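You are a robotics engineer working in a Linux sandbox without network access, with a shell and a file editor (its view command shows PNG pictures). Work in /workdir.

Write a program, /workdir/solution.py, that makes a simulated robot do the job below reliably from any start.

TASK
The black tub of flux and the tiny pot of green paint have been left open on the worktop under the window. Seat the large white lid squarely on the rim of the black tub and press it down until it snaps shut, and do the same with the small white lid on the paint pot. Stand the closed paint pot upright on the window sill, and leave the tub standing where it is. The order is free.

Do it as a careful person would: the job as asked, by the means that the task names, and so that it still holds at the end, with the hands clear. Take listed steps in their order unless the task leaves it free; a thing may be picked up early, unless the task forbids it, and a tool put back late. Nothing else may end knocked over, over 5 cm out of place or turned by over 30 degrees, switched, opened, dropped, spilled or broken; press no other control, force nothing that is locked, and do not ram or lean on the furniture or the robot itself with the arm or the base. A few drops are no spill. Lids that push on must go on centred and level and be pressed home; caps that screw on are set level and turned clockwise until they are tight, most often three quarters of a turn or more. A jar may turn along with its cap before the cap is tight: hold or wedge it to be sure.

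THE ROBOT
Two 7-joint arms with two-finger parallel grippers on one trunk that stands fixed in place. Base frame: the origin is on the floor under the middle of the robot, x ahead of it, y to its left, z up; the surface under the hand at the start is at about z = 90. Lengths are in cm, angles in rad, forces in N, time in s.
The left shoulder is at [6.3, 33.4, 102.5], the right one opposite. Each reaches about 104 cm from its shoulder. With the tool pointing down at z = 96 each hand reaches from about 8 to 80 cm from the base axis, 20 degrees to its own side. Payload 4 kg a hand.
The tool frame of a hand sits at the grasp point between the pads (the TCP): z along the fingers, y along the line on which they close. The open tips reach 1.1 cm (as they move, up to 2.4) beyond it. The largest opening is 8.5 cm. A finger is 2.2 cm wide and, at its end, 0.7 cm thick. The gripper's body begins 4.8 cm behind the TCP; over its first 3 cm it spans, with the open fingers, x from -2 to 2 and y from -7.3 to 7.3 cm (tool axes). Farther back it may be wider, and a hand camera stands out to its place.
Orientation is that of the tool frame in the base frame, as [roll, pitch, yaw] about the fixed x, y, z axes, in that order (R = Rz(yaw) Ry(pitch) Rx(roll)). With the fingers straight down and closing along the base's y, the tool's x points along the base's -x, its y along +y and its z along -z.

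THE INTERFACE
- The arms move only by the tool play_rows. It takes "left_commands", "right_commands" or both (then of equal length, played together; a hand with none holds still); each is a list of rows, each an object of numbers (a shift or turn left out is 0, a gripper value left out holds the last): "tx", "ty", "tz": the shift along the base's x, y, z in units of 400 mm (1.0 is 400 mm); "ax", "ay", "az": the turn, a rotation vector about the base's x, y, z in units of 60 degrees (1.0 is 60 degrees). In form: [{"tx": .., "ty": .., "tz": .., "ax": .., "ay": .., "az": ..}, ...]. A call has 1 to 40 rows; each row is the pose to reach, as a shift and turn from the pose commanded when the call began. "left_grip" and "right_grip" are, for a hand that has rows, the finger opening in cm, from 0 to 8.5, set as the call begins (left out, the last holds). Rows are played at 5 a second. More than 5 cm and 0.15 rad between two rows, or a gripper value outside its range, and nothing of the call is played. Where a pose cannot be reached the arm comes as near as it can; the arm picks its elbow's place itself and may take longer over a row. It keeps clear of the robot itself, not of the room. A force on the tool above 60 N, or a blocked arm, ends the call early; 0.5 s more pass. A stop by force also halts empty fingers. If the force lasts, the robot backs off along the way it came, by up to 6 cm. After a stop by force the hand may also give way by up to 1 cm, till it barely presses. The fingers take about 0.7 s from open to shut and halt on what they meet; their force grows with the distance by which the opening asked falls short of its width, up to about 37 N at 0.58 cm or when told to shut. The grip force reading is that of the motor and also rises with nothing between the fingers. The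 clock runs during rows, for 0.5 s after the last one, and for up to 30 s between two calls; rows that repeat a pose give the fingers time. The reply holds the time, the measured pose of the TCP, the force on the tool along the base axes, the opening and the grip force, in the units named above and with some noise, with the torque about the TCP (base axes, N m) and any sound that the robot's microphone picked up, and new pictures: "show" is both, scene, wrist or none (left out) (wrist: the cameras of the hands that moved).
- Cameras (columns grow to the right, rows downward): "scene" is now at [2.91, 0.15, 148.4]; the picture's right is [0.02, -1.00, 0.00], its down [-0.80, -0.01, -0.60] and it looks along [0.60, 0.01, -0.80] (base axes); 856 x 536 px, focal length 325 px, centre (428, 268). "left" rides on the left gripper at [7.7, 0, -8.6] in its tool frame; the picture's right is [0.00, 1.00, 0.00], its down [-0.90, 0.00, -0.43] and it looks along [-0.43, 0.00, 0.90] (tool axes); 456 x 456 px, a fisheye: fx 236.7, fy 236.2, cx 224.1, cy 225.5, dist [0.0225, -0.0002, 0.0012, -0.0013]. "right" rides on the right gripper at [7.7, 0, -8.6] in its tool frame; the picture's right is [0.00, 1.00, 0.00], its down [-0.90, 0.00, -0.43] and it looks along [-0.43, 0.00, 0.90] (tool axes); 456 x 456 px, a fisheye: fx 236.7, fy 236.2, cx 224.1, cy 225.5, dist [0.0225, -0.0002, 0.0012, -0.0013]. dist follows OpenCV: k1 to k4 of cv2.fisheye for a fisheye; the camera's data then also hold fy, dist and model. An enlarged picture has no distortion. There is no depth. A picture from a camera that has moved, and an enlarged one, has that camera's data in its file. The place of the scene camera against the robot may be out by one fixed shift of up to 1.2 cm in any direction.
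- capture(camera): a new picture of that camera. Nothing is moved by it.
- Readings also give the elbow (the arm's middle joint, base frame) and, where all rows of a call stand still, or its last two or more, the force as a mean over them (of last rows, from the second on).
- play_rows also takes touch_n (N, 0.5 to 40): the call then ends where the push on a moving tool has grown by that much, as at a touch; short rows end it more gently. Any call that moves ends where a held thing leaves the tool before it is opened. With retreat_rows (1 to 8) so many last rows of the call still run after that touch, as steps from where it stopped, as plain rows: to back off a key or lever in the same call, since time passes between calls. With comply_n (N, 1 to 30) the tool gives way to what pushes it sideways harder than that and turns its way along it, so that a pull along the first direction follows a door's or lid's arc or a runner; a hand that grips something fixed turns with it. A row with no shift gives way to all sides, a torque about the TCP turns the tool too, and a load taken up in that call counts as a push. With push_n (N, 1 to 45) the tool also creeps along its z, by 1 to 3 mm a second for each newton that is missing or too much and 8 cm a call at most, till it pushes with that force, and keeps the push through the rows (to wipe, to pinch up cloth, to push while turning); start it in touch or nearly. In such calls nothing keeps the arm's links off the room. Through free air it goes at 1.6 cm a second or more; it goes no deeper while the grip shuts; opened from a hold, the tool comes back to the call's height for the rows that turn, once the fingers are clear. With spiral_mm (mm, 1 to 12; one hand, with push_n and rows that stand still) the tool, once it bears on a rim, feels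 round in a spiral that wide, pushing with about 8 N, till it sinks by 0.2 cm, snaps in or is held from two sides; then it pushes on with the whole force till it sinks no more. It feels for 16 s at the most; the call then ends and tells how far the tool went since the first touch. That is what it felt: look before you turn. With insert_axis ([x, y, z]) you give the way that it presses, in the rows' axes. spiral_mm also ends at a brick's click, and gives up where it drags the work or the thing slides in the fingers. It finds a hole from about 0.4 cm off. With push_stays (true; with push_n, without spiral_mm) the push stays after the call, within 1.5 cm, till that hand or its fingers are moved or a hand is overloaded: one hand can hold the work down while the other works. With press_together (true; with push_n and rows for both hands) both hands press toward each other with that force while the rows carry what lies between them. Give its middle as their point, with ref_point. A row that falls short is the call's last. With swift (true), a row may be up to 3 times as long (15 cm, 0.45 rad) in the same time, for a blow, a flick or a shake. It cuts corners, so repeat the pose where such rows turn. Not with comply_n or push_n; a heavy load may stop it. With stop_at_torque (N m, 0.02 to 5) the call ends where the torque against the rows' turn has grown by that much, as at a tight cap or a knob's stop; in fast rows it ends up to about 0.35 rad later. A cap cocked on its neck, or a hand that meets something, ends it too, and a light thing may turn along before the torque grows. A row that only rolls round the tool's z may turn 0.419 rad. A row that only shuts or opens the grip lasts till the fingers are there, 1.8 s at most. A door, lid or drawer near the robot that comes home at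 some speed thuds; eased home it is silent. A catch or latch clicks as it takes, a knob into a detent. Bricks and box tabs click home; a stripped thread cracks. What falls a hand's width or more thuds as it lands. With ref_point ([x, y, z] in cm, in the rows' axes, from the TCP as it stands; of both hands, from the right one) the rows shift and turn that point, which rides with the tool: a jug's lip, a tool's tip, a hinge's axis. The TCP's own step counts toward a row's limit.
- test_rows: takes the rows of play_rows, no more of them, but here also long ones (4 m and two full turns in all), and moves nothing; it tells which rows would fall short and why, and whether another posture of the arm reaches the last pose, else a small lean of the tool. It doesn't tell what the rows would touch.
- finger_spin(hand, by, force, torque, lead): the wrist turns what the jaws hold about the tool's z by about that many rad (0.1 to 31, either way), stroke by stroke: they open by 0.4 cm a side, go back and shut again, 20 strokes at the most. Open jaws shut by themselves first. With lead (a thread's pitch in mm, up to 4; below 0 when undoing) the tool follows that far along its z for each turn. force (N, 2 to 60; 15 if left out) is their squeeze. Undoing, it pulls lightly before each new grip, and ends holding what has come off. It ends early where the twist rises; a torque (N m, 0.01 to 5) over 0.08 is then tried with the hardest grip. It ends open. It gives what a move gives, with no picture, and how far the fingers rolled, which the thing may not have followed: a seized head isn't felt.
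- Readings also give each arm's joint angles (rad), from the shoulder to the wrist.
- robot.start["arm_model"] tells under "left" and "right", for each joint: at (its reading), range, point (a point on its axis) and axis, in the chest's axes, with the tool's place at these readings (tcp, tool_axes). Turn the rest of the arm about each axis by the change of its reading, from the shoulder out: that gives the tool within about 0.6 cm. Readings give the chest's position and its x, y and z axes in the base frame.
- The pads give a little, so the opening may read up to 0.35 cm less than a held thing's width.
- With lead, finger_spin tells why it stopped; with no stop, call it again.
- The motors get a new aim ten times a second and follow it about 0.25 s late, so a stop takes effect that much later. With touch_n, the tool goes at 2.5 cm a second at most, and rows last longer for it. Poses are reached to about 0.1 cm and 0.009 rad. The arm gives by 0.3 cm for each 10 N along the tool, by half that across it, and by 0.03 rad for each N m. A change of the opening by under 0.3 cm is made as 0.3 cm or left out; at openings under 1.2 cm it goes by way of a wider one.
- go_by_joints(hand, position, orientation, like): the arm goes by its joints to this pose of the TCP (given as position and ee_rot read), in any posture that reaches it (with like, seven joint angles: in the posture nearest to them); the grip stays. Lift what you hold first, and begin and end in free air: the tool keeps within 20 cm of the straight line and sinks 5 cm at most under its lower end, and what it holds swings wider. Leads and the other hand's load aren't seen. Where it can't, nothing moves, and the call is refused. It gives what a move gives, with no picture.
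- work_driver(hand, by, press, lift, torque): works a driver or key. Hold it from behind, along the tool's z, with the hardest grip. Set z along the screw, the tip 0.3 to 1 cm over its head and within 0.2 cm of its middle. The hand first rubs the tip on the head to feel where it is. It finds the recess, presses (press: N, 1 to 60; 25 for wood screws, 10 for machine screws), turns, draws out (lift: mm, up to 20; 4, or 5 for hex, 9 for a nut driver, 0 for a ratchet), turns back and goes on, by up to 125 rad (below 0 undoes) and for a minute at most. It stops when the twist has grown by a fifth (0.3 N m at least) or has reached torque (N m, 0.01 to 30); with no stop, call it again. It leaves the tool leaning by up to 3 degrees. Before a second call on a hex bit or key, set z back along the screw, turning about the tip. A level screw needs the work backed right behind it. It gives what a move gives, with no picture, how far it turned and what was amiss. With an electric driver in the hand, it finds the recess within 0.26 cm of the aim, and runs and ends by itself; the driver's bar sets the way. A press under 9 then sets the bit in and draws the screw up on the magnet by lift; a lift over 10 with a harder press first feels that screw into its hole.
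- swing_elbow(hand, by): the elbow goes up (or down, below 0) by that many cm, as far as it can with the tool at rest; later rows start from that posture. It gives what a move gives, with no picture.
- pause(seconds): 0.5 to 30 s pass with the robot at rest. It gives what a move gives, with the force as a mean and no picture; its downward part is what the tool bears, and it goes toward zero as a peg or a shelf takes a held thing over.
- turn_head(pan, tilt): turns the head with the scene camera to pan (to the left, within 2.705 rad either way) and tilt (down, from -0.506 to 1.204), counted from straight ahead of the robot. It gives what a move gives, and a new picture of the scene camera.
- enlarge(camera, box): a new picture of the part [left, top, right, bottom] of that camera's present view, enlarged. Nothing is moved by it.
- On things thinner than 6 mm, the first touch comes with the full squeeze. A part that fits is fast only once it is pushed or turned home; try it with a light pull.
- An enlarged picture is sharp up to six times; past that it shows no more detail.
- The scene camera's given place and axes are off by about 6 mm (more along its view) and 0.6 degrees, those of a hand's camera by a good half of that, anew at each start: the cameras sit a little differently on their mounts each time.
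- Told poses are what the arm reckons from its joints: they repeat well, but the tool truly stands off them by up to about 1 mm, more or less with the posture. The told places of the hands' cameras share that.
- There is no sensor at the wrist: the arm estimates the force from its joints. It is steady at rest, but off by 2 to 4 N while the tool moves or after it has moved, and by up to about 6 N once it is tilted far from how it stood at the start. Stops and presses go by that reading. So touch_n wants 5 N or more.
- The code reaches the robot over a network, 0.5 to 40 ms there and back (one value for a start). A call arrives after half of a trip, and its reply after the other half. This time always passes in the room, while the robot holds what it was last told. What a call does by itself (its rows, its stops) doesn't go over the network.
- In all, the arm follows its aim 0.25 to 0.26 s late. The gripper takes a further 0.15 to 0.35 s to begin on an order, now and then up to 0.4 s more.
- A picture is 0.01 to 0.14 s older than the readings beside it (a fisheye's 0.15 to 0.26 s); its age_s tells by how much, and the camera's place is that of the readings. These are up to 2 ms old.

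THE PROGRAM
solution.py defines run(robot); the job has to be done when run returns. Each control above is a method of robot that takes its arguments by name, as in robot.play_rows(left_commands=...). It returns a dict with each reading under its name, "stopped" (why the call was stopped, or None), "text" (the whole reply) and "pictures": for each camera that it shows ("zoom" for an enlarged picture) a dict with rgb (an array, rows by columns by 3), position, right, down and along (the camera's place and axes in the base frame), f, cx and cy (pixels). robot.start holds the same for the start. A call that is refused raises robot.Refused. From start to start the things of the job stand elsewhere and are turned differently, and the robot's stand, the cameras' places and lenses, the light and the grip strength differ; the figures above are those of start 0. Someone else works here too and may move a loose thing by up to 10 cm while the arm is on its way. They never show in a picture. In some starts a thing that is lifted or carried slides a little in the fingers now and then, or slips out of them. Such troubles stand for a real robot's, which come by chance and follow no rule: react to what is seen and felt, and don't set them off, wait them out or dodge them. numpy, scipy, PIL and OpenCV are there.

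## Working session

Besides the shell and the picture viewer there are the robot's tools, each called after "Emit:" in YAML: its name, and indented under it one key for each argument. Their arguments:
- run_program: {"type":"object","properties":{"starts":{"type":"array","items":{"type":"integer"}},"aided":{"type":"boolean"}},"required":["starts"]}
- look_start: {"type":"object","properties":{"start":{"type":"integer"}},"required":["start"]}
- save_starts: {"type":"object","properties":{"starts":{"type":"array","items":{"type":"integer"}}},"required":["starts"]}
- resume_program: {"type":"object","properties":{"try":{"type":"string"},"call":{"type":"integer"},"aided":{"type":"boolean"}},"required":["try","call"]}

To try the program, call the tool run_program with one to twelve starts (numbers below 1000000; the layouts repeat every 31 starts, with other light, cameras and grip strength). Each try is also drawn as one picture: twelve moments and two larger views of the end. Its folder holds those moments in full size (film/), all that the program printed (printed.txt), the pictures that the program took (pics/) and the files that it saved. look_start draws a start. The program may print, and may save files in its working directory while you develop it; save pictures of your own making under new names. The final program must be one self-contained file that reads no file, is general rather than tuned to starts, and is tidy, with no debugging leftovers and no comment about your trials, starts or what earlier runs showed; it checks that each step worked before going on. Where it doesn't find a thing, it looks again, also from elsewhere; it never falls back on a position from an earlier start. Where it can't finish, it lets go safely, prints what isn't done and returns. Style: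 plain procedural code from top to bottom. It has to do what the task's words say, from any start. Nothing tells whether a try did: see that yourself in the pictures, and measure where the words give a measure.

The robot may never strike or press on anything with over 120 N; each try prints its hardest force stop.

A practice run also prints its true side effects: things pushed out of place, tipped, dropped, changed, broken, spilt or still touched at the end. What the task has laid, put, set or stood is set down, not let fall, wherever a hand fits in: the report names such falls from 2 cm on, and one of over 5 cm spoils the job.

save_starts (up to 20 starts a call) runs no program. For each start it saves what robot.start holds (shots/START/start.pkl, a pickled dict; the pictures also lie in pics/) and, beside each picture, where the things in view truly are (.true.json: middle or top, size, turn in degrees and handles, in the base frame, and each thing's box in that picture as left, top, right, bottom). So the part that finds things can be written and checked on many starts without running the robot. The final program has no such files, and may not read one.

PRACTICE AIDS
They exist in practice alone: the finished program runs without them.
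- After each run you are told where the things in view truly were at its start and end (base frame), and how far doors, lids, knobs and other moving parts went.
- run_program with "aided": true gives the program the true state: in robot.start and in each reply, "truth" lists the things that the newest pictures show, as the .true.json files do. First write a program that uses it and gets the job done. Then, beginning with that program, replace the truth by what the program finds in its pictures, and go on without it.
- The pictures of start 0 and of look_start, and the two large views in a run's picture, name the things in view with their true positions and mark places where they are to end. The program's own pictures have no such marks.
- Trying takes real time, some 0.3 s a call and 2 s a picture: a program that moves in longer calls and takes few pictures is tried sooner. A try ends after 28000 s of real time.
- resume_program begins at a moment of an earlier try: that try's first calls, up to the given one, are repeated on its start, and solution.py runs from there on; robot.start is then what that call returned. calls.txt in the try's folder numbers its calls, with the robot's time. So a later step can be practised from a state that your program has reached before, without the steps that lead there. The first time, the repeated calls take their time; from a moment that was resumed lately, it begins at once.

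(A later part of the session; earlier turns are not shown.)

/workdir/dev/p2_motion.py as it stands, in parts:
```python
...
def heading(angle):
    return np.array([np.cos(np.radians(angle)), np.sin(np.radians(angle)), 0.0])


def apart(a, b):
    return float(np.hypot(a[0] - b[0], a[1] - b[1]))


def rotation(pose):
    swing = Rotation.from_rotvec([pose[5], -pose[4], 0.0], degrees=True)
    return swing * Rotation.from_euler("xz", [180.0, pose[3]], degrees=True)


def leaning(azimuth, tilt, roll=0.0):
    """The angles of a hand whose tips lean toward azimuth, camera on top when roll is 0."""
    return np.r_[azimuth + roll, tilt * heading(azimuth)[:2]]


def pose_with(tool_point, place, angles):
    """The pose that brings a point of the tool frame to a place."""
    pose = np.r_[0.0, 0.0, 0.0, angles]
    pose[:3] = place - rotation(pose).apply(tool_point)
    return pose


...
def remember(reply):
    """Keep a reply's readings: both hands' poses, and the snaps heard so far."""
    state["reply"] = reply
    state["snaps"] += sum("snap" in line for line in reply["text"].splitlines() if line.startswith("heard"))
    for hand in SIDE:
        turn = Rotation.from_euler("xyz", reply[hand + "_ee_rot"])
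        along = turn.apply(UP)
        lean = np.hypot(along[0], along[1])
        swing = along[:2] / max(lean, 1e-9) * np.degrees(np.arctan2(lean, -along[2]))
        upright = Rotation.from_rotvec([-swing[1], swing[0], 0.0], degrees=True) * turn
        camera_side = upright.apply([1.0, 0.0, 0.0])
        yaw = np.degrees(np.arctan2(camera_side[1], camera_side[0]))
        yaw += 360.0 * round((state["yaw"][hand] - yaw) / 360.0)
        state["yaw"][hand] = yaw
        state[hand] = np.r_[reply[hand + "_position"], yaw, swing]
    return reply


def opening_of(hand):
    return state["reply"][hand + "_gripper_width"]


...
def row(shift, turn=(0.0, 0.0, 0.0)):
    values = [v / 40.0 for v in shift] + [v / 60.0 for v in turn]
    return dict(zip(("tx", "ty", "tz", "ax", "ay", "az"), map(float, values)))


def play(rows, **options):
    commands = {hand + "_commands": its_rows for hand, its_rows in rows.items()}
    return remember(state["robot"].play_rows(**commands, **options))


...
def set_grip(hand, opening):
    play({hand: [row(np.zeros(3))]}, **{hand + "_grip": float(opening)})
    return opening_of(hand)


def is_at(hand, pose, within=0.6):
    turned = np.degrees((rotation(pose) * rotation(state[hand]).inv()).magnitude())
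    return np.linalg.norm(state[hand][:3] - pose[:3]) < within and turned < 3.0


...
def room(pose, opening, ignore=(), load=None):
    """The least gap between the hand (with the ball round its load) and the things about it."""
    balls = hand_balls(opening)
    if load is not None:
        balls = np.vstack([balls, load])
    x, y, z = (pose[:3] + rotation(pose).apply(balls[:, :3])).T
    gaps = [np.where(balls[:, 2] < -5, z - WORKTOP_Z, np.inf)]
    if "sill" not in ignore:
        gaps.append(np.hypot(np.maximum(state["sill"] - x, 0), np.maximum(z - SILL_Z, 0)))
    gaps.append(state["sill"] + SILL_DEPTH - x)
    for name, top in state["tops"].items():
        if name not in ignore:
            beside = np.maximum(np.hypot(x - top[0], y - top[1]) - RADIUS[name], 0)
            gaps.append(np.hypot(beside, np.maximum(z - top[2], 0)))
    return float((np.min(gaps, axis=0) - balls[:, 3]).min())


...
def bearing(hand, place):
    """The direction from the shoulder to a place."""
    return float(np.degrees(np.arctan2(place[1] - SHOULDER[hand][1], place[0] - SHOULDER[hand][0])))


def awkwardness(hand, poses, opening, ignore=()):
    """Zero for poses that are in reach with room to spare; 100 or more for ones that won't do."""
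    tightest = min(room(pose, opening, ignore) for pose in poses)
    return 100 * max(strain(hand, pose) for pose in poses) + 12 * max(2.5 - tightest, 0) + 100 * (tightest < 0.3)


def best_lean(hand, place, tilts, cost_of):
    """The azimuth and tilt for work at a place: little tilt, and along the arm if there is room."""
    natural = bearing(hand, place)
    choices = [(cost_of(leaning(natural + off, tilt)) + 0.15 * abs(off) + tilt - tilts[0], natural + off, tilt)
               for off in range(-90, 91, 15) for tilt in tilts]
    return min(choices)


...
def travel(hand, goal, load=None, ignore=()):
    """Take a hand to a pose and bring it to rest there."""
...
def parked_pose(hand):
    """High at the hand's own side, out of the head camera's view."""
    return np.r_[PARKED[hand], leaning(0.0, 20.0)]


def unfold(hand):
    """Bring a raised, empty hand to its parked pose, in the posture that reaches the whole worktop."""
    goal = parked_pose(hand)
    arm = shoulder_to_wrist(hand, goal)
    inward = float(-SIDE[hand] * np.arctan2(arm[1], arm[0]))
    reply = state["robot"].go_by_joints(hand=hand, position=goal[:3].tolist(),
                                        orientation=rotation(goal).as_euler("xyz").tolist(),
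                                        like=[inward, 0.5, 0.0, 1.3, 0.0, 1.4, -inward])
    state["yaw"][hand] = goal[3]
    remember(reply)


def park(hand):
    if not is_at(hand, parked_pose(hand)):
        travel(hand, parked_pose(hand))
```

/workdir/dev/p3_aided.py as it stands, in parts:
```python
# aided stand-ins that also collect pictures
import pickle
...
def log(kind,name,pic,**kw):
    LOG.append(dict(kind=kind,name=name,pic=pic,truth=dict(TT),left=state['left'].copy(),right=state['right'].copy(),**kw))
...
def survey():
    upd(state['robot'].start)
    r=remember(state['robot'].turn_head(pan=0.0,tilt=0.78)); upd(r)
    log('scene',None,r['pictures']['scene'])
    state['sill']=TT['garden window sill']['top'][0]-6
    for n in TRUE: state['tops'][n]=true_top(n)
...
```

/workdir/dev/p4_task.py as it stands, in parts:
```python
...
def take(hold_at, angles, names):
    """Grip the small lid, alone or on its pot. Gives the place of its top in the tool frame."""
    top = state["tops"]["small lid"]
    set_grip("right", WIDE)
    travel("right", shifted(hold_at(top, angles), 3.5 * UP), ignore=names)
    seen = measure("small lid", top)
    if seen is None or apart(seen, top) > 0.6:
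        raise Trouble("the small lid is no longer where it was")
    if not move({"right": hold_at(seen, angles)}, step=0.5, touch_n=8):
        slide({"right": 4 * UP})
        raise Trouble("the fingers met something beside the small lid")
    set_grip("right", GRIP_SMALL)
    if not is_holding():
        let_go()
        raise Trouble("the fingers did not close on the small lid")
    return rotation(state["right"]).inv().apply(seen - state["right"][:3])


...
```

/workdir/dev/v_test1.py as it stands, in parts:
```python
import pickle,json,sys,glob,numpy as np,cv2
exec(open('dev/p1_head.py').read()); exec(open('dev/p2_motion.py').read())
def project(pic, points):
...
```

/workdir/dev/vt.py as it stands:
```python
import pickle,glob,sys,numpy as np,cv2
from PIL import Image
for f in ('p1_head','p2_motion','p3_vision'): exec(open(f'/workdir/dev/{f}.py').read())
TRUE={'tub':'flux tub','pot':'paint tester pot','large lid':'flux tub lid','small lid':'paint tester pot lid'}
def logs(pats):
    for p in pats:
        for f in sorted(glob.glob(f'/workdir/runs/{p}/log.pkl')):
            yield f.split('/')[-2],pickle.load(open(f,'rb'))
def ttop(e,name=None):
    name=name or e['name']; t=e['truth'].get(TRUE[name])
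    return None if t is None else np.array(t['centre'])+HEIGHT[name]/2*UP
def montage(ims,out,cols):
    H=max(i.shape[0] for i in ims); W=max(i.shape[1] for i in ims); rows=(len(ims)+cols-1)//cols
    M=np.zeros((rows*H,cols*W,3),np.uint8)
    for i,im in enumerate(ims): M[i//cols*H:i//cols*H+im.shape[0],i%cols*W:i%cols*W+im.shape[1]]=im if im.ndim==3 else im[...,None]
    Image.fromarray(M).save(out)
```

View /workdir/pics/a.png

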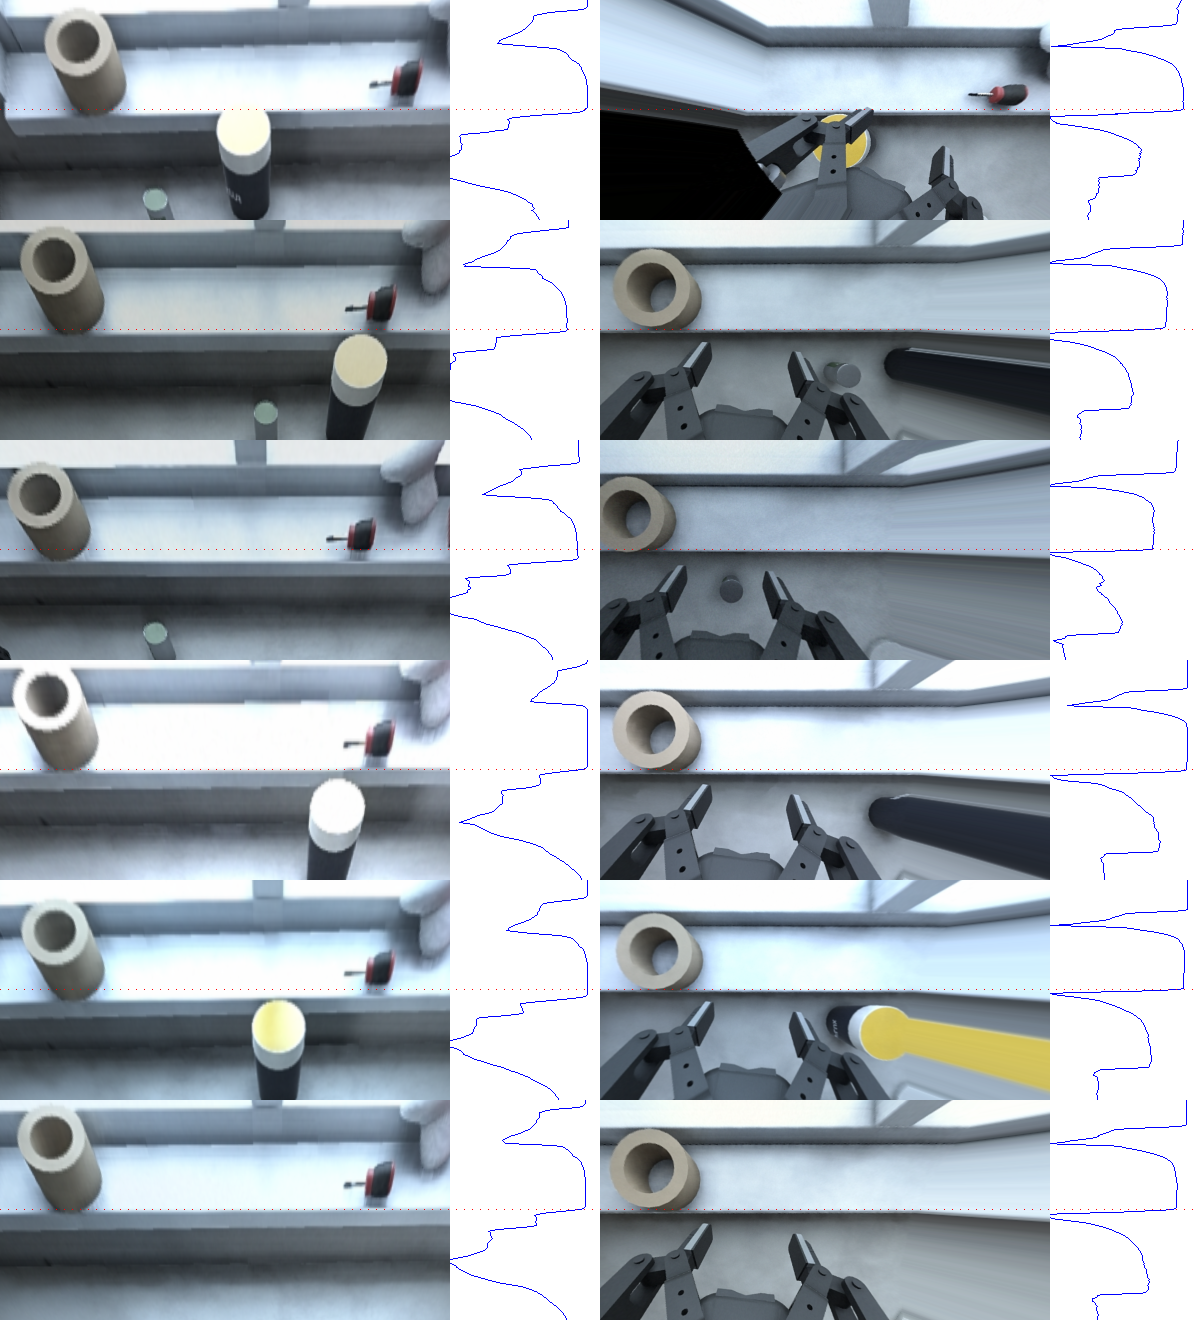

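```bash
cd /workdir; cat > dev/p1_head.py <<'EOF'
"""Close the flux tub and the paint pot, and stand the pot on the window sill.

The head camera finds the things roughly and the right hand's camera measures their round
tops. The small lid and the pot are carried in the right hand's jaws. The large lid is wider
than the jaws open, so it is carried between the flat sides of both shut hands.

Lengths are in cm, angles in degrees and forces in N. A pose is [x, y, z, yaw, swing_x, swing_y]:
fingers down with the camera toward yaw, then the tips swung out toward (x, y).
"""
import cv2
import numpy as np
from scipy.optimize import least_squares
from scipy.spatial.transform import Rotation

# The room and the things
WORKTOP_Z = 90.0
SILL_Z = 99.6
SILL_DEPTH = 12.8
RADIUS = {"tub": 5.15, "pot": 2.55, "large lid": 5.6, "small lid": 2.8}
HEIGHT = {"tub": 11.2, "pot": 5.2, "large lid": 1.2, "small lid": 1.2}
LID_OF = {"tub": "large lid", "pot": "small lid"}
JAR_OF = {lid: jar for jar, lid in LID_OF.items()}
SEATED_RISE = 0.4  # of a seated lid's top above the rim
SNAPPED_RISE = 0.3

# How the things look
EDGE_RADIUS = {"tub": 4.97, "pot": 2.43, "large lid": 5.52, "small lid": 2.75}  # flux, paint, lids' tops
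BRIGHT = np.float32([0.33, 0.33, 0.33])
YELLOW = np.float32([0.25, 0.25, -0.5])
GREEN = np.float32([-1.0, 2.0, -1.0])
TONE = {"tub": YELLOW, "pot": GREEN, "large lid": BRIGHT, "small lid": BRIGHT}
FAINT_EDGE = 0.005

# The robot
SIDE = {"left": 1, "right": -1}
SHOULDER = {"left": np.array([6.3, 33.4, 102.5]), "right": np.array([6.3, -33.4, 102.5])}
PARKED = {"left": np.array([46.0, 52.0, 114.0]), "right": np.array([46.0, -44.0, 114.0])}
WRIST_TO_TCP = 31.0
WRIST_REACH = (29.0, 70.0)
CAMERA_IN_TOOL = np.array([7.7, 0.0, -8.6])
CAMERA_AXES = {"right": [0.0, 1.0, 0.0], "down": [-0.903, 0.0, -0.43], "along": [-0.43, 0.0, 0.903]}
FINGER_HALF_WIDTH = 1.1

# The ways of working
WIDE = 8.0  # the opening for looking and for going round the small lid
GRIP = 2 * RADIUS["small lid"] - 0.7
SPLAY = 6.0  # turns the two hands apart, so that their wrists stay clear of each other
SQUEEZE = 15.0
SQUEEZE_CREEP = 0.15  # the splayed hands squeeze the large lid forward by this much
PRESS_FORCES = (10, 13, 16, 19, 22, 25, 28, 32, 36, 40, 45)
TRIES = 10

UP = np.array([0.0, 0.0, 1.0])
state = {}


class Trouble(Exception):
    """A step that did not work out."""
EOF
python3 - <<'EOF'
m=open('dev/p2_motion.py').read()
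m=m.replace('''def play(rows, **options):
    commands = {hand + "_commands": its_rows for hand, its_rows in rows.items()}
    return remember(state["robot"].play_rows(**commands, **options))
''','''def ask(control, **arguments):
    try:
        return getattr(state["robot"], control)(**arguments)
    except state["robot"].Refused as refusal:
        raise Trouble(f"{control} was refused: {refusal}") from None


def play(rows, **options):
    commands = {hand + "_commands": its_rows for hand, its_rows in rows.items()}
    return remember(ask("play_rows", **commands, **options))
''')
m=m.replace('''    reply = state["robot"].go_by_joints(hand=hand, position=goal[:3].tolist(),
                                        orientation=rotation(goal).as_euler("xyz").tolist(),
                                        like=[inward, 0.5, 0.0, 1.3, 0.0, 1.4, -inward])
''','''    reply = ask("go_by_joints", hand=hand, position=goal[:3].tolist(),
                orientation=rotation(goal).as_euler("xyz").tolist(),
                like=[inward, 0.5, 0.0, 1.3, 0.0, 1.4, -inward])
''')
m=m.replace('leaning(0.0, 20.0)','leaning(0.0, 15.0)')
m=m.replace('''    gaps = [np.where(balls[:, 2] < -5, z - WORKTOP_Z, np.inf)]
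    if "sill" not in ignore:
        gaps.append(np.hypot(np.maximum(state["sill"] - x, 0), np.maximum(z - SILL_Z, 0)))
    gaps.append(state["sill"] + SILL_DEPTH - x)
''','''    gaps = [np.where(balls[:, 2] < -5, z - WORKTOP_Z, np.inf),
            np.hypot(np.maximum(state["sill"] - x, 0), np.maximum(z - SILL_Z, 0)),
            state["sill"] + SILL_DEPTH - x]
''')
m=m.replace('''    play({hand: [row(np.zeros(3))]}, **{hand + "_grip": float(opening)})
    return opening_of(hand)
''','''    if abs(opening_of(hand) - opening) > 0.3:
        play({hand: [row(np.zeros(3))]}, **{hand + "_grip": float(opening)})
''')
m=m.replace('''def park(hand):
    if not is_at(hand, parked_pose(hand)):
        travel(hand, parked_pose(hand))
''','''def park(hand):
    if not is_at(hand, parked_pose(hand)):
        travel(hand, parked_pose(hand))
        if state["reply"][hand + "_joint angles"][1] < 0:
            unfold(hand)
''')
open('dev/p2_motion.py','w').write(m)
EOF
cat > dev/p3_vision.py <<'EOF'


# ---------------------------------------------------------------- reading pictures

def project(pic, points):
    """The columns and rows at which points of the base frame show in a picture."""
    rays = np.asarray(points, float) - pic["position"]
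    x, y, z = rays @ pic["right"], rays @ pic["down"], rays @ pic["along"]
    if pic.get("model") == "fisheye":
        off_axis = np.hypot(x, y) + 1e-9
        angle = np.arctan2(off_axis, z)
        scale = angle * (1 + sum(k * angle ** (2 * i + 2) for i, k in enumerate(pic["dist"]))) / off_axis
    else:
        scale = 1 / np.maximum(z, 1e-3)
    return pic["cx"] + pic["f"] * x * scale, pic["cy"] + pic.get("fy", pic["f"]) * y * scale


def shades(pic, points):
    """The logarithms of red, green and blue at a grid of points."""
    columns, rows = (values.astype(np.float32) for values in project(pic, points))
    rgb = blurred(pic["rgb"].astype(np.float32), 0.6)
    return np.log(cv2.remap(rgb, columns, rows, cv2.INTER_LINEAR, borderMode=cv2.BORDER_REPLICATE) + 10.0)


def blurred(values, by):
    return cv2.GaussianBlur(values, (0, 0), by)


def level_grid(centre, span_x, span_y, cell):
    x, y = np.mgrid[-span_x:span_x:cell, -span_y:span_y:cell]
    return np.dstack([x, y, np.zeros_like(x)]) + centre


def ring_scores(values, radius):
    """For each cell, the share of a circle of this many cells about it that sharp edges run along."""
    gx, gy = np.gradient(blurred(values, 0.7) - blurred(values, 2.0))
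    xx, yy, xy = (blurred(product, 0.8) for product in (gx * gx, gy * gy, gx * gy))
    strength = xx + yy + FAINT_EDGE ** 2
    size = int(radius) + 3
    x, y = np.mgrid[-size:size + 1, -size:size + 1]
    ring = np.exp(-0.5 * ((np.hypot(x, y) - radius) / 0.7) ** 2)
    ring, twice = ring / ring.sum(), 2 * np.arctan2(y, x)
    return (cv2.filter2D((xx - yy) / strength, -1, ring * np.cos(twice))
            + cv2.filter2D(2 * xy / strength, -1, ring * np.sin(twice)))


def likeness(pic, name, grid, cell):
    """For each cell, from 0 to 1, how well the colours there suit the thing's top."""
    colours = shades(pic, grid)
    grey = np.median(colours, axis=(0, 1))
    yellow, green = (blurred((colours - grey) @ tone, 0.35 * RADIUS[name] / cell) for tone in (YELLOW, GREEN))
    if name == "tub":  # glare can bleach the flux, but not the black wall under it
        toward = (pic["position"] - grid) * (1 - UP)
        wall = grid - 7.0 * UP + 4.5 * toward / (np.linalg.norm(toward, axis=-1, keepdims=True) + 1e-9)
        suits = np.maximum(yellow / 0.2, blurred((grey - shades(pic, wall)) @ BRIGHT, 1.0 / cell) / 0.7)
    elif name == "pot":
        suits = (green - 1.5 * np.abs(yellow) - 0.03) / 0.07
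    else:
        suits = (0.14 - np.maximum(green, yellow)) / 0.05
    return np.clip(suits, 0, 1)


def spot(pic, name, centre, span_x, span_y, cell, taken=()):
    """The score and place of the best match for a top, on a level patch of a wide picture."""
    margin = RADIUS[name] + 1
    grid = level_grid(centre, span_x + margin, span_y + margin, cell)
    scores = ring_scores(shades(pic, grid) @ BRIGHT, RADIUS[name] / cell) * likeness(pic, name, grid, cell)
    scores[(np.abs(grid - centre)[..., :2] > [span_x, span_y]).any(axis=-1)] = 0
    if centre[2] < SILL_Z + HEIGHT["pot"]:
        scores[grid[..., 0] > state["sill"] + 3] = 0
    for top in taken:
        behind = pic["position"] + (top - pic["position"]) * (centre - pic["position"])[2] / (top - pic["position"])[2]
        scores[np.linalg.norm(grid - behind, axis=-1) < 2.5] = 0
    at = np.unravel_index(scores.argmax(), scores.shape)
    return float(scores[at]), grid[at]


def match_edge(pic, name, near, span):
    """The score and place of the best circle of this top's edge, about a place in an enlarged picture."""
    cell = 0.05
    grid = level_grid(near, span + RADIUS[name] + 0.4, span + RADIUS[name] + 0.4, cell)
    scores = ring_scores(shades(pic, grid) @ TONE[name], EDGE_RADIUS[name] / cell)
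    scores[np.linalg.norm(grid - near, axis=-1) > span] = 0
    at = np.unravel_index(scores.argmax(), scores.shape)
    return float(scores[at]), grid[at]


def fit_circle(pic, name, top):
    """The exact centre and radius of the level edge that was matched at this place."""
    outward = np.array([heading(angle) for angle in range(0, 360, 2)])
    offsets = np.arange(-0.4, 0.4, 0.01)
    circle = np.r_[top[:2], EDGE_RADIUS[name]]
    for window in (0.15, 0.08, 0.08):
        points = np.r_[circle[:2], top[2]] + (circle[2] + offsets)[None, :, None] * outward[:, None]
        tone = shades(pic, points) @ TONE[name]
        sharp, soft = (cv2.GaussianBlur(tone, (0, 0), sigmaX=blur, sigmaY=1.0) for blur in (2.0, 10.0))
        fall = np.gradient(soft - sharp, axis=1)
        edge = (np.abs(fall) if name in JAR_OF else np.maximum(fall, 0)) * np.exp(-0.5 * (offsets / window) ** 2)
        found = points[np.arange(len(outward)), edge.argmax(axis=1), :2]
        weight = np.minimum(edge.max(axis=1) / (np.percentile(edge.max(axis=1), 80) + 1e-9), 1.0)

        def misses(guess):
            off_circle = np.linalg.norm(found - guess[:2], axis=1) - guess[2]
            return np.r_[weight * off_circle, np.full(4, guess[2] - EDGE_RADIUS[name])]

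        circle = least_squares(misses, circle, loss="cauchy", f_scale=0.03).x
    return np.r_[circle[:2], top[2]], circle[2]


def sill_edge(pic, centre, span_x, span_y):
    """The x at which the bright band of the sill begins, or None if there is none about this place."""
    cell = 0.2
    grid = level_grid(centre + [SILL_DEPTH / 2, 0, 0], span_x + SILL_DEPTH / 2 + 1, span_y, cell)
    x = grid[:, 0, 0]
    profile = np.median(shades(pic, grid) @ BRIGHT, axis=1)

    def at(offset):
        return np.interp(x + offset, x, profile)

    back = np.min([at(SILL_DEPTH + slack) for slack in (-0.6, 0.0, 0.6, 1.2)], axis=0)
    band = np.min([at(offset) for offset in (0.5, 3.0, 6.0, 9.0)], axis=0)
    scores = np.where(np.abs(x - centre[0]) <= span_x, np.minimum(band - at(-0.5), 0.8 * (band - back) + 0.2), 0)
    return float(x[scores.argmax()]) if scores.max() > 0.12 else None


def sill_clutter(pic, middle, span):
    """The y of each strip across the sill on which something shows."""
    grid = level_grid(np.array([state["sill"] + 5.5, middle, SILL_Z]), 4.0, span, 0.2)
    colours = shades(pic, grid)
    contrast = np.abs(blurred(colours, 1.0) - blurred(colours, 6.0)).max(axis=(0, 2))
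    return grid[0, contrast > 0.12, 1]


# ---------------------------------------------------------------- looking

def on_true_mount(pic, pose, mount):
    """The right hand's picture, with its camera put right for how it sits on its mount."""
    turn = rotation(pose)
    swing = turn * Rotation.from_rotvec(mount[3:], degrees=True) * turn.inv()
    axes = {axis: swing.apply(pic[axis]) for axis in CAMERA_AXES}
    return dict(pic, position=pic["position"] + turn.apply(mount[:3]), **axes)


def close_up(near, radius):
    """An enlarged picture of a level disc, from where the right hand is."""
    turn = rotation(state["right"])
    camera = dict(state["robot"].start["pictures"]["right"], position=state["right"][:3] + turn.apply(CAMERA_IN_TOOL),
                  **{axis: turn.apply(way) for axis, way in CAMERA_AXES.items()})
    pixels = np.array(project(camera, [near + radius * heading(angle) for angle in range(0, 360, 15)]))
    size = camera["rgb"].shape[0]
    half = min(np.ptp(pixels, axis=1).max(), size) / 2
    middle = np.clip((pixels.min(axis=1) + pixels.max(axis=1)) / 2, half, size - half)
    box = [int(value) for value in np.r_[middle - half, middle + half]]
    return ask("enlarge", camera="right", box=box)["pictures"]["zoom"]


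def measure(name, near, span=1.5, least=0.55, held=False):
    """The middle of a top that lies near this place, or None if less than that share of its edge shows.

    The height of a held top is told from its size; any other keeps the height of the place.
    """
    pic = on_true_mount(close_up(near, RADIUS[name] + span + 0.3), state["right"], state["mount"])
    rises = (0.0, -0.5, 0.5, -1.0, -1.5) if held else (0.0,)
    score, top = max((match_edge(pic, name, near + rise * UP, span) for rise in rises), key=lambda match: match[0])
    if score < least:
        return None
    top, radius = fit_circle(pic, name, top)
    return pic["position"] + (top - pic["position"]) * EDGE_RADIUS[name] / radius if held else top


def view_from_above(place):
    """A wide picture of a place, taken with the fingers higher than anything on the worktop."""
    target = CAMERA_IN_TOOL + max(WORKTOP_Z + 25.5 - place[2], 19.0) * np.array(CAMERA_AXES["along"])

    def cost_of(angles):
        return awkwardness("right", [pose_with(target, place, angles)], WIDE)

    cost, azimuth, tilt = best_lean("right", place, range(25, 66, 5), cost_of)
    if cost >= 100 + 40:
        return None
    set_grip("right", WIDE)
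    travel("right", pose_with(target, place, leaning(azimuth, tilt)))
    return on_true_mount(ask("capture", camera="right")["pictures"]["right"], state["right"], state["mount"])


def view_from_head(tilt=0.78):
    for hand in SIDE:
        park(hand)
    return remember(ask("turn_head", pan=0.0, tilt=tilt))["pictures"]["scene"]


def levels_of(name):
    """The heights at which a thing's top can be over the worktop."""
    alone = [WORKTOP_Z + HEIGHT[name]]
    return alone + [WORKTOP_Z + HEIGHT[JAR_OF[name]] + SEATED_RISE] if name in JAR_OF else alone


def spot_on_worktop(pic, name, taken=()):
    """Where a thing seems to be in a picture of the head camera, or None."""
    score, top = spot(pic, name, np.array([60.0, -5.0, levels_of(name)[0]]), 34.0, 55.0, 0.2, taken)
    return top if score > 0.35 else None


def survey():
    """Find the sill and what lies on it, and note roughly where the four things are."""
    for tilt in (0.78, 0.6, 0.95):
        pic = view_from_head(tilt)
        state["sill"] = sill_edge(pic, np.array([82.0, -5.0, SILL_Z]), 16.0, 22.0) or np.inf
        if state["sill"] < np.inf:
            break
    else:
        raise Trouble("the window sill was not found")
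    state["clutter"] = sill_clutter(pic, -10.0, 45.0)
    for name in RADIUS:
        top = spot_on_worktop(pic, name, list(state["tops"].values()))
        if top is not None:
            state["tops"][name] = top


def look_for(name, near):
    """Measure a thing from straight above, if it shows anywhere about this place."""
    for _ in range(3):
        pic = view_from_above(near)
        if pic is None:
            return None
        levels = [near[2]] + [level for level in levels_of(name) if abs(level - near[2]) > 1.5]
        score, top = max((spot(pic, name, np.r_[near[:2], level], 15.0, 15.0, 0.1) for level in levels),
                         key=lambda match: match[0])
        if score < 0.45:
            return None
        if np.linalg.norm(top - near) < 2.5:
            return measure(name, top, span=1.0)
        near = top
    return None


def places_to_look(name):
    """Where the thing was last seen, then where the head sees it, then all over the worktop."""
    if name in state["tops"]:
        yield state["tops"][name]
    top = spot_on_worktop(view_from_head(), name)
    if top is not None:
        yield top
    for y in (-40.0, -18.0, 4.0, 26.0):
        for x in (42.0, state["sill"] - 14.0):
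            yield np.array([x, y, levels_of(name)[0]])


def find(name):
    for near in places_to_look(name):
        top = look_for(name, near)
        if top is not None:
            state["tops"][name] = top
            return top
    raise Trouble(f"the {name} was not found")


def calibrate():
    """Work out how the right camera sits on its mount, from several views of the small lid."""
    top = find("small lid")
    natural = bearing("right", top)
    views = []
    for turn, tilt, height in ((0, 25, 24), (70, 8, 24), (-90, 8, 24), (0, 42, 24), (0, 25, 15)):
        pose = pose_with(CAMERA_IN_TOOL, top + height * UP, leaning(natural + turn, tilt))
        if awkwardness("right", [pose], WIDE) < 10:
            travel("right", pose)
            pic = close_up(top, RADIUS["small lid"] + 1.8)
            score, seen = match_edge(pic, "small lid", top, 1.5)
            if score < 0.55:
                raise Trouble("the small lid is no longer where it was")
            views.append((pic, state["right"], fit_circle(pic, "small lid", seen)[0]))

    def misses(guess):
        """How far the mount is from its place and each view from the lid, in likely errors."""
        parts = [guess[:3] / 0.35, guess[3:6] / 0.25]
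        for pic, pose, seen in views:
            expected = project(on_true_mount(pic, pose, guess[:6]), np.r_[guess[6:], top[2]])
            pixel = np.linalg.norm(seen - pic["position"]) / pic["f"]
            parts.append(np.subtract(project(pic, seen), expected) * pixel / 0.035)
        return np.concatenate(parts)

    fit = least_squares(misses, np.r_[np.zeros(6), top[:2]])
    if len(views) < 3 or np.abs(fit.fun).max() > 4:
        raise Trouble("the views of the small lid do not agree")
    state["mount"] = fit.x[:6]
    return True


def free_spot_on_sill():
    """A place on the sill that is clear of other things, in easy reach and not behind the tub."""
    def gap(y):
        return np.abs(state["clutter"] - y).min(initial=50.0)

    def cost(y):
        place = np.array([state["sill"] + 5.0, y])
        return (3 * max(11 - gap(y), 0) + 4 * max(19 - apart(place, state["tops"]["tub"]), 0)
                + 0.6 * apart(place, SHOULDER["right"]) + 0.3 * apart(place, state["tops"]["pot"]))

    choices = np.arange(-42.0, 20.0)
    for _ in range(4):
        y = min(choices, key=lambda y: cost(y) + 100 * (gap(y) < 7))
        choices = choices[np.abs(choices - y) > 1.5]
        front = np.array([state["sill"], y, SILL_Z])
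        pic = view_from_above(front)
        edge = None if pic is None else sill_edge(pic, front, 4.0, 6.0)
        if edge is not None:
            state["sill"] = edge
            state["clutter"] = np.r_[state["clutter"][np.abs(state["clutter"] - y) > 12], sill_clutter(pic, y, 12.0)]
            if gap(y) >= 6.5:
                return np.array([edge + 5.2, y])
    raise Trouble("no free place was found on the sill")
EOF
cat > dev/t7.py <<'EOF'
exec(open('/workdir/dev/vt.py').read())
import json
np.set_printoptions(precision=2,suppress=True,linewidth=200)
def runs(c):
    if not len(c): return []
    b=np.where(np.diff(c)>2)[0]; return [(round(x),round(y)) for x,y in zip(np.r_[c[0],c[b+1]],np.r_[c[b],c[-1]])]
def scene(tag,pic,T):
    e=sill_edge(pic,np.array([82.,-5,SILL_Z]),16,22); s=T.get('garden window sill',{}).get('top',[np.nan]*3)
    state['sill']=e or 99; state['tops']={}; out=''
    for n in RADIUS:
        sc,top=spot(pic,n,np.array([60.,-5,levels_of(n)[0]]),34,55,0.2,list(state['tops'].values()))
        if sc>0.35: state['tops'][n]=top
        t=T.get(TRUE[n]); err=apart(top,t['centre']) if t else np.nan
        out+=' | %s %.2f %4.1f%s'%(n[:5],sc,err,'!!' if err>3.2 else '  ')
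    print('%-12s'%tag,'sill %5.1f'%((e or 0)-s[0]+6.6),out,runs(sill_clutter(pic,-10,45)-np.nan_to_num(s[1])))
if 'shots' in sys.argv:
    for s in range(31):
        scene('shot%d'%s,pickle.load(open(f'/workdir/shots/{s}/start.pkl','rb'))['pictures']['scene'],{t['name']:t for t in json.load(open(f'/workdir/shots/{s}/pics/000_scene.true.json'))['things']})
W={}
for run,L in logs(sys.argv[1:]):
    for e in L:
        if e['kind']=='scene': scene(run,e['pic'],e['truth'])
        if e['kind']=='sill':
            s=e['truth']['garden window sill']['top']; y=s[1]-22 if run!='017_start26' else 8.5
            ed=sill_edge(e['pic'],np.array([state['sill'],y,SILL_Z]),4,6); state['sill']=ed
            print('      wrist sill %.1f'%(ed-s[0]+6.6),runs(sill_clutter(e['pic'],y,12)-s[1]))
        if e['kind']=='wide' and 'near' in e:
            n=e['name']; near=e['near']; t=ttop(e)
            levels=[near[2]]+[l for l in levels_of(n) if abs(l-near[2])>1.5]
            r=sorted([spot(e['pic'],n,np.r_[near[:2],l],15,15,0.1) for l in levels],key=lambda m:-m[0])
            other=spot(e['pic'],n,t,15,15,0.1,[t])[0]
            W.setdefault((n,round(t[2])),[]).append([r[0][0],np.linalg.norm(r[0][1]-t),r[1][0] if len(r)>1 else 0,other])
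for k,v in W.items():
    v=np.array(v); print(k,len(v),'score,err,other level,other place: min',v.min(0),'max',v.max(0))
EOF
time python3 dev/t7.py shots '016_start1' '017_start[289]*' '018_*'
```

```text
shot0        sill  -2.0  | tub 0.83  2.3   | pot 0.77  2.9   | large 0.88  1.8   | small 0.84  2.8   [(-44, -35), (-32, -28), (12, 23), (28, 38), (42, 42)]
shot1        sill  -0.8  | tub 0.86  1.5   | pot 0.60  0.9   | large 0.84  0.8   | small 0.86  1.6   [(-48, -46), (-40, -24), (16, 38)]
shot2        sill  -3.4  | tub 0.64  3.3!! | pot 0.85  3.0   | large 0.92  2.9   | small 0.84  2.9   [(-52, -51), (-49, -46), (-41, -28), (-25, -23), (14, 37)]
shot3        sill  -1.2  | tub 0.92  1.3   | pot 0.79  1.2   | large 0.94  nan   | small 0.86  1.4   [(-48, -47), (-40, -28), (17, 37), (40, 42)]
shot4        sill  -0.6  | tub 0.89  1.5   | pot 0.84  0.9   | large 0.73  1.0   | small 0.90  1.4   [(-33, -23), (-21, -16), (17, 37)]
shot5        sill  -2.8  | tub 0.90  2.6   | pot 0.80  1.4   | large 0.83  2.3   | small 0.66  2.2   [(-46, -31), (-26, -26), (-22, -19), (16, 37)]
shot6        sill  17.4  | tub 0.88  3.0   | pot 0.78  3.5!! | large 0.84  1.7   | small 0.88  3.0   [(-10, 19), (36, 39)]
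shot7        sill  -1.0  | tub 0.47  0.4   | pot 0.86  0.9   | large 0.88  0.0   | small 0.86  2.4   [(-52, -52), (-45, -6), (16, 37)]
shot8        sill  -0.6  | tub 0.89  1.1   | pot 0.86  0.6   | large 0.91  0.6   | small 0.91  1.2   [(-52, -52), (-45, -24), (16, 37)]
shot9        sill  -1.0  | tub 0.72  1.0   | pot 0.77  0.9   | large 0.89  0.6   | small 0.91  1.1   [(-58, -50), (-40, -29), (17, 32)]
shot10       sill  -1.2  | tub 0.70  1.4   | pot 0.74  0.6   | large 0.89  1.4   | small 0.87  0.7   [(-52, -50), (-48, -37), (-35, -30), (12, 24), (31, 37)]
shot11       sill   nan  | tub 0.87  0.6   | pot 0.87  0.5   | large 0.83  0.3   | small 0.89  0.6   [(-50, -41), (-38, -34), (-8, 35)]
shot12       sill  -0.2  | tub 0.73  0.7   | pot 0.83  0.2   | large 0.57 21.8!! | small 0.60  0.6   [(-52, -50), (-30, -27), (16, 28), (30, 37)]
shot13       sill   1.0  | tub 0.66  0.2   | pot 0.70  1.3   | large 0.60  0.8   | small 0.89  1.0   [(-38, -32), (16, 24), (30, 30), (33, 34), (40, 42)]
shot14       sill  -2.4  | tub 0.85  2.9   | pot 0.77  2.0   | large 0.56 23.8!! | small 0.85  1.2   [(-52, -30), (16, 21)]
shot15       sill  -1.2  | tub 0.85  2.1   | pot 0.43  0.3   | large 0.69  1.7   | small 0.47 57.8!! [(-47, -34), (-31, -27), (-25, -24), (-20, -20), (-16, -14), (16, 36)]
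shot16       sill  -2.2  | tub 0.64  2.9   | pot 0.79  1.6   | large 0.73  1.8   | small 0.64  2.4   [(-46, -30), (17, 35)]
shot17       sill   0.0  | tub 0.59  0.3   | pot 0.69  0.7   | large 0.82  0.3   | small 0.87  0.6   [(-52, -32), (16, 29), (36, 36)]
shot18       sill  -3.2  | tub 0.91  3.6!! | pot 0.35  3.0   | large 0.91  2.7   | small 0.88  1.8   [(-52, -50), (-44, -24), (14, 35)]
shot19       sill   1.0  | tub 0.88  0.3   | pot 0.82  0.6   | large 0.84  0.4   | small 0.88  0.8   [(-52, -29), (16, 23)]
shot20       sill   0.4  | tub 0.86  0.7   | pot 0.88  0.3   | large 0.66  0.4   | small 0.74  0.4   [(-44, -32), (16, 38), (42, 42)]
shot21       sill  -1.0  | tub 0.58  1.2   | pot 0.82  0.6   | large 0.90  0.4   | small 0.90  0.8   [(-52, -31), (7, 17), (21, 22), (25, 26), (34, 35)]
shot22       sill  -1.0  | tub 0.63  0.5   | pot 0.82  0.3   | large 0.89  0.6   | small 0.92  1.0   [(-49, -28), (16, 24)]
shot23       sill  -1.2  | tub 0.81  1.3   | pot 0.87  1.2   | large 0.78  1.3   | small 0.81  0.9   [(-52, -47), (-43, -41), (-39, -24), (15, 37)]
shot24       sill   0.2  | tub 0.89  1.1   | pot 0.82  1.0   | large 0.85  nan   | small 0.83  1.0   [(-48, -30), (15, 34), (38, 42)]
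shot25       sill  -0.2  | tub 0.77  0.7   | pot 0.82  0.1   | large 0.91  0.4   | small 0.90  0.3   [(-49, -29), (16, 37)]
shot26       sill  -0.2  | tub 0.64  0.9   | pot 0.36  1.1   | large 0.91  0.9   | small 0.67  1.2   [(-47, -31), (5, 14), (17, 18), (22, 32)]
shot27       sill  -1.6  | tub 0.89  2.0   | pot 0.86  0.9   | large 0.93  1.3   | small 0.83  0.9   [(-48, -30), (16, 42)]
shot28       sill   3.4  | tub 0.63  0.8   | pot 0.83  0.5   | large 0.88  0.6   | small 0.87  0.8   [(-48, -36), (-34, -31), (-1, 42)]
shot29       sill  -1.8  | tub 0.81  1.1   | pot 0.85  1.0   | large 0.70  2.2   | small 0.90  1.6   [(-51, -30), (12, 14), (18, 37)]
shot30       sill  -1.4  | tub 0.91  0.8   | pot 0.84  0.7   | large 0.94  nan   | small 0.88  1.1   [(-52, -46), (-44, -22), (15, 35)]
016_start1   sill  -1.2  | tub 0.86  1.3   | pot 0.66  0.9   | large 0.87  0.7   | small 0.84  1.8   [(-46, -30), (16, 28), (30, 36), (40, 42)]
      wrist sill 0.6 [(-34, -32)]
017_start21  sill  -1.0  | tub 0.76  1.2   | pot 0.78  0.6   | large 0.92  0.4   | small 0.88  0.8   [(-47, -31), (16, 36)]
      wrist sill 0.0 [(-34, -31)]
017_start26  sill  -0.4  | tub 0.63  1.1   | pot 0.81  0.5   | large 0.89  0.7   | small 0.91  0.7   [(-58, -55), (-47, -31), (16, 32)]
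      wrist sill -0.2 [(16, 18)]
017_start8   sill  -0.4  | tub 0.89  0.9   | pot 0.77  0.7   | large 0.92  0.6   | small 0.93  1.0   [(-47, -31), (16, 37)]
      wrist sill 0.4 [(-34, -31)]
017_start9   sill  -1.0  | tub 0.75  1.2   | pot 0.85  1.0   | large 0.89  0.8   | small 0.90  1.2   [(-58, -54), (-46, -30), (17, 32)]
      wrist sill 0.6 [(-34, -31)]
018_start0   sill  -2.0  | tub 0.84  2.3   | pot 0.79  2.9   | large 0.87  1.8   | small 0.81  2.7   [(-44, -28), (18, 38), (42, 42)]
      wrist sill 0.4 [(-34, -31)]
018_start11  sill   0.2  | tub 0.87  0.4   | pot 0.82  0.5   | large 0.84  0.4   | small 0.89  0.6   [(-48, -38), (-36, -31), (16, 37)]
      wrist sill 0.2 [(-34, -32)]
018_start12  sill   0.2  | tub 0.76  0.5   | pot 0.82  0.3   | large 0.63  0.3   | small 0.65  0.4   [(-48, -39), (-36, -32), (16, 28), (30, 37)]
      wrist sill 0.0 [(-34, -31)]
018_start17  sill   0.0  | tub 0.73  0.3   | pot 0.74  0.5   | large 0.88  0.4   | small 0.86  0.4   [(-48, -38), (-36, -31), (16, 36)]
      wrist sill 0.4 [(-34, -31)]
018_start2   sill  -3.2  | tub 0.91  2.7   | pot 0.83  2.5   | large 0.92  2.7   | small 0.85  2.7   [(-48, -32), (15, 35)]
      wrist sill 0.2 [(-34, -31)]
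018_start3   sill  -0.8  | tub 0.91  0.9   | pot 0.87  1.0   | large 0.93  nan   | small 0.82  1.0   [(-48, -39), (-36, -31), (17, 37), (40, 42)]
018_start4   sill  -1.4  | tub 0.87  1.6   | pot 0.89  1.0   | large 0.87  0.9   | small 0.91  1.4   [(-47, -31), (16, 37)]
      wrist sill 0.0 [(-34, -31)]
018_start5   sill  -2.8  | tub 0.91  2.6   | pot 0.85  1.6   | large 0.91  2.3   | small 0.88  1.6   [(-46, -30), (16, 37)]
      wrist sill 0.2 [(-34, -32)]
('tub', 101) 24 score,err,other level,other place: min [0.91 0.07 0.   0.12] max [0.97 0.65 0.   0.28]
('small lid', 91) 33 score,err,other level,other place: min [0.69 0.1  0.39 0.26] max [0.81 0.72 0.54 0.51]
('pot', 95) 17 score,err,other level,other place: min [0.74 0.16 0.   0.  ] max [0.91 0.64 0.   0.04]
('small lid', 96) 24 score,err,other level,other place: min [0.72 0.   0.39 0.32] max [0.91 0.78 0.52 0.54]
('small lid', 105) 12 score,err,other level,other place: min [0.76 0.2  0.28 0.41] max [0.93 0.58 0.53 0.52]
('large lid', 91) 12 score,err,other level,other place: min [0.87 0.1  0.26 0.25] max [0.94 0.85 0.4  0.34]
('large lid', 102) 11 score,err,other level,other place: min [0.8  0.03 0.27 0.26] max [0.97 0.65 0.35 0.36]
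real	0m37.337s
user	0m36.502s
sys	0m1.724s
```

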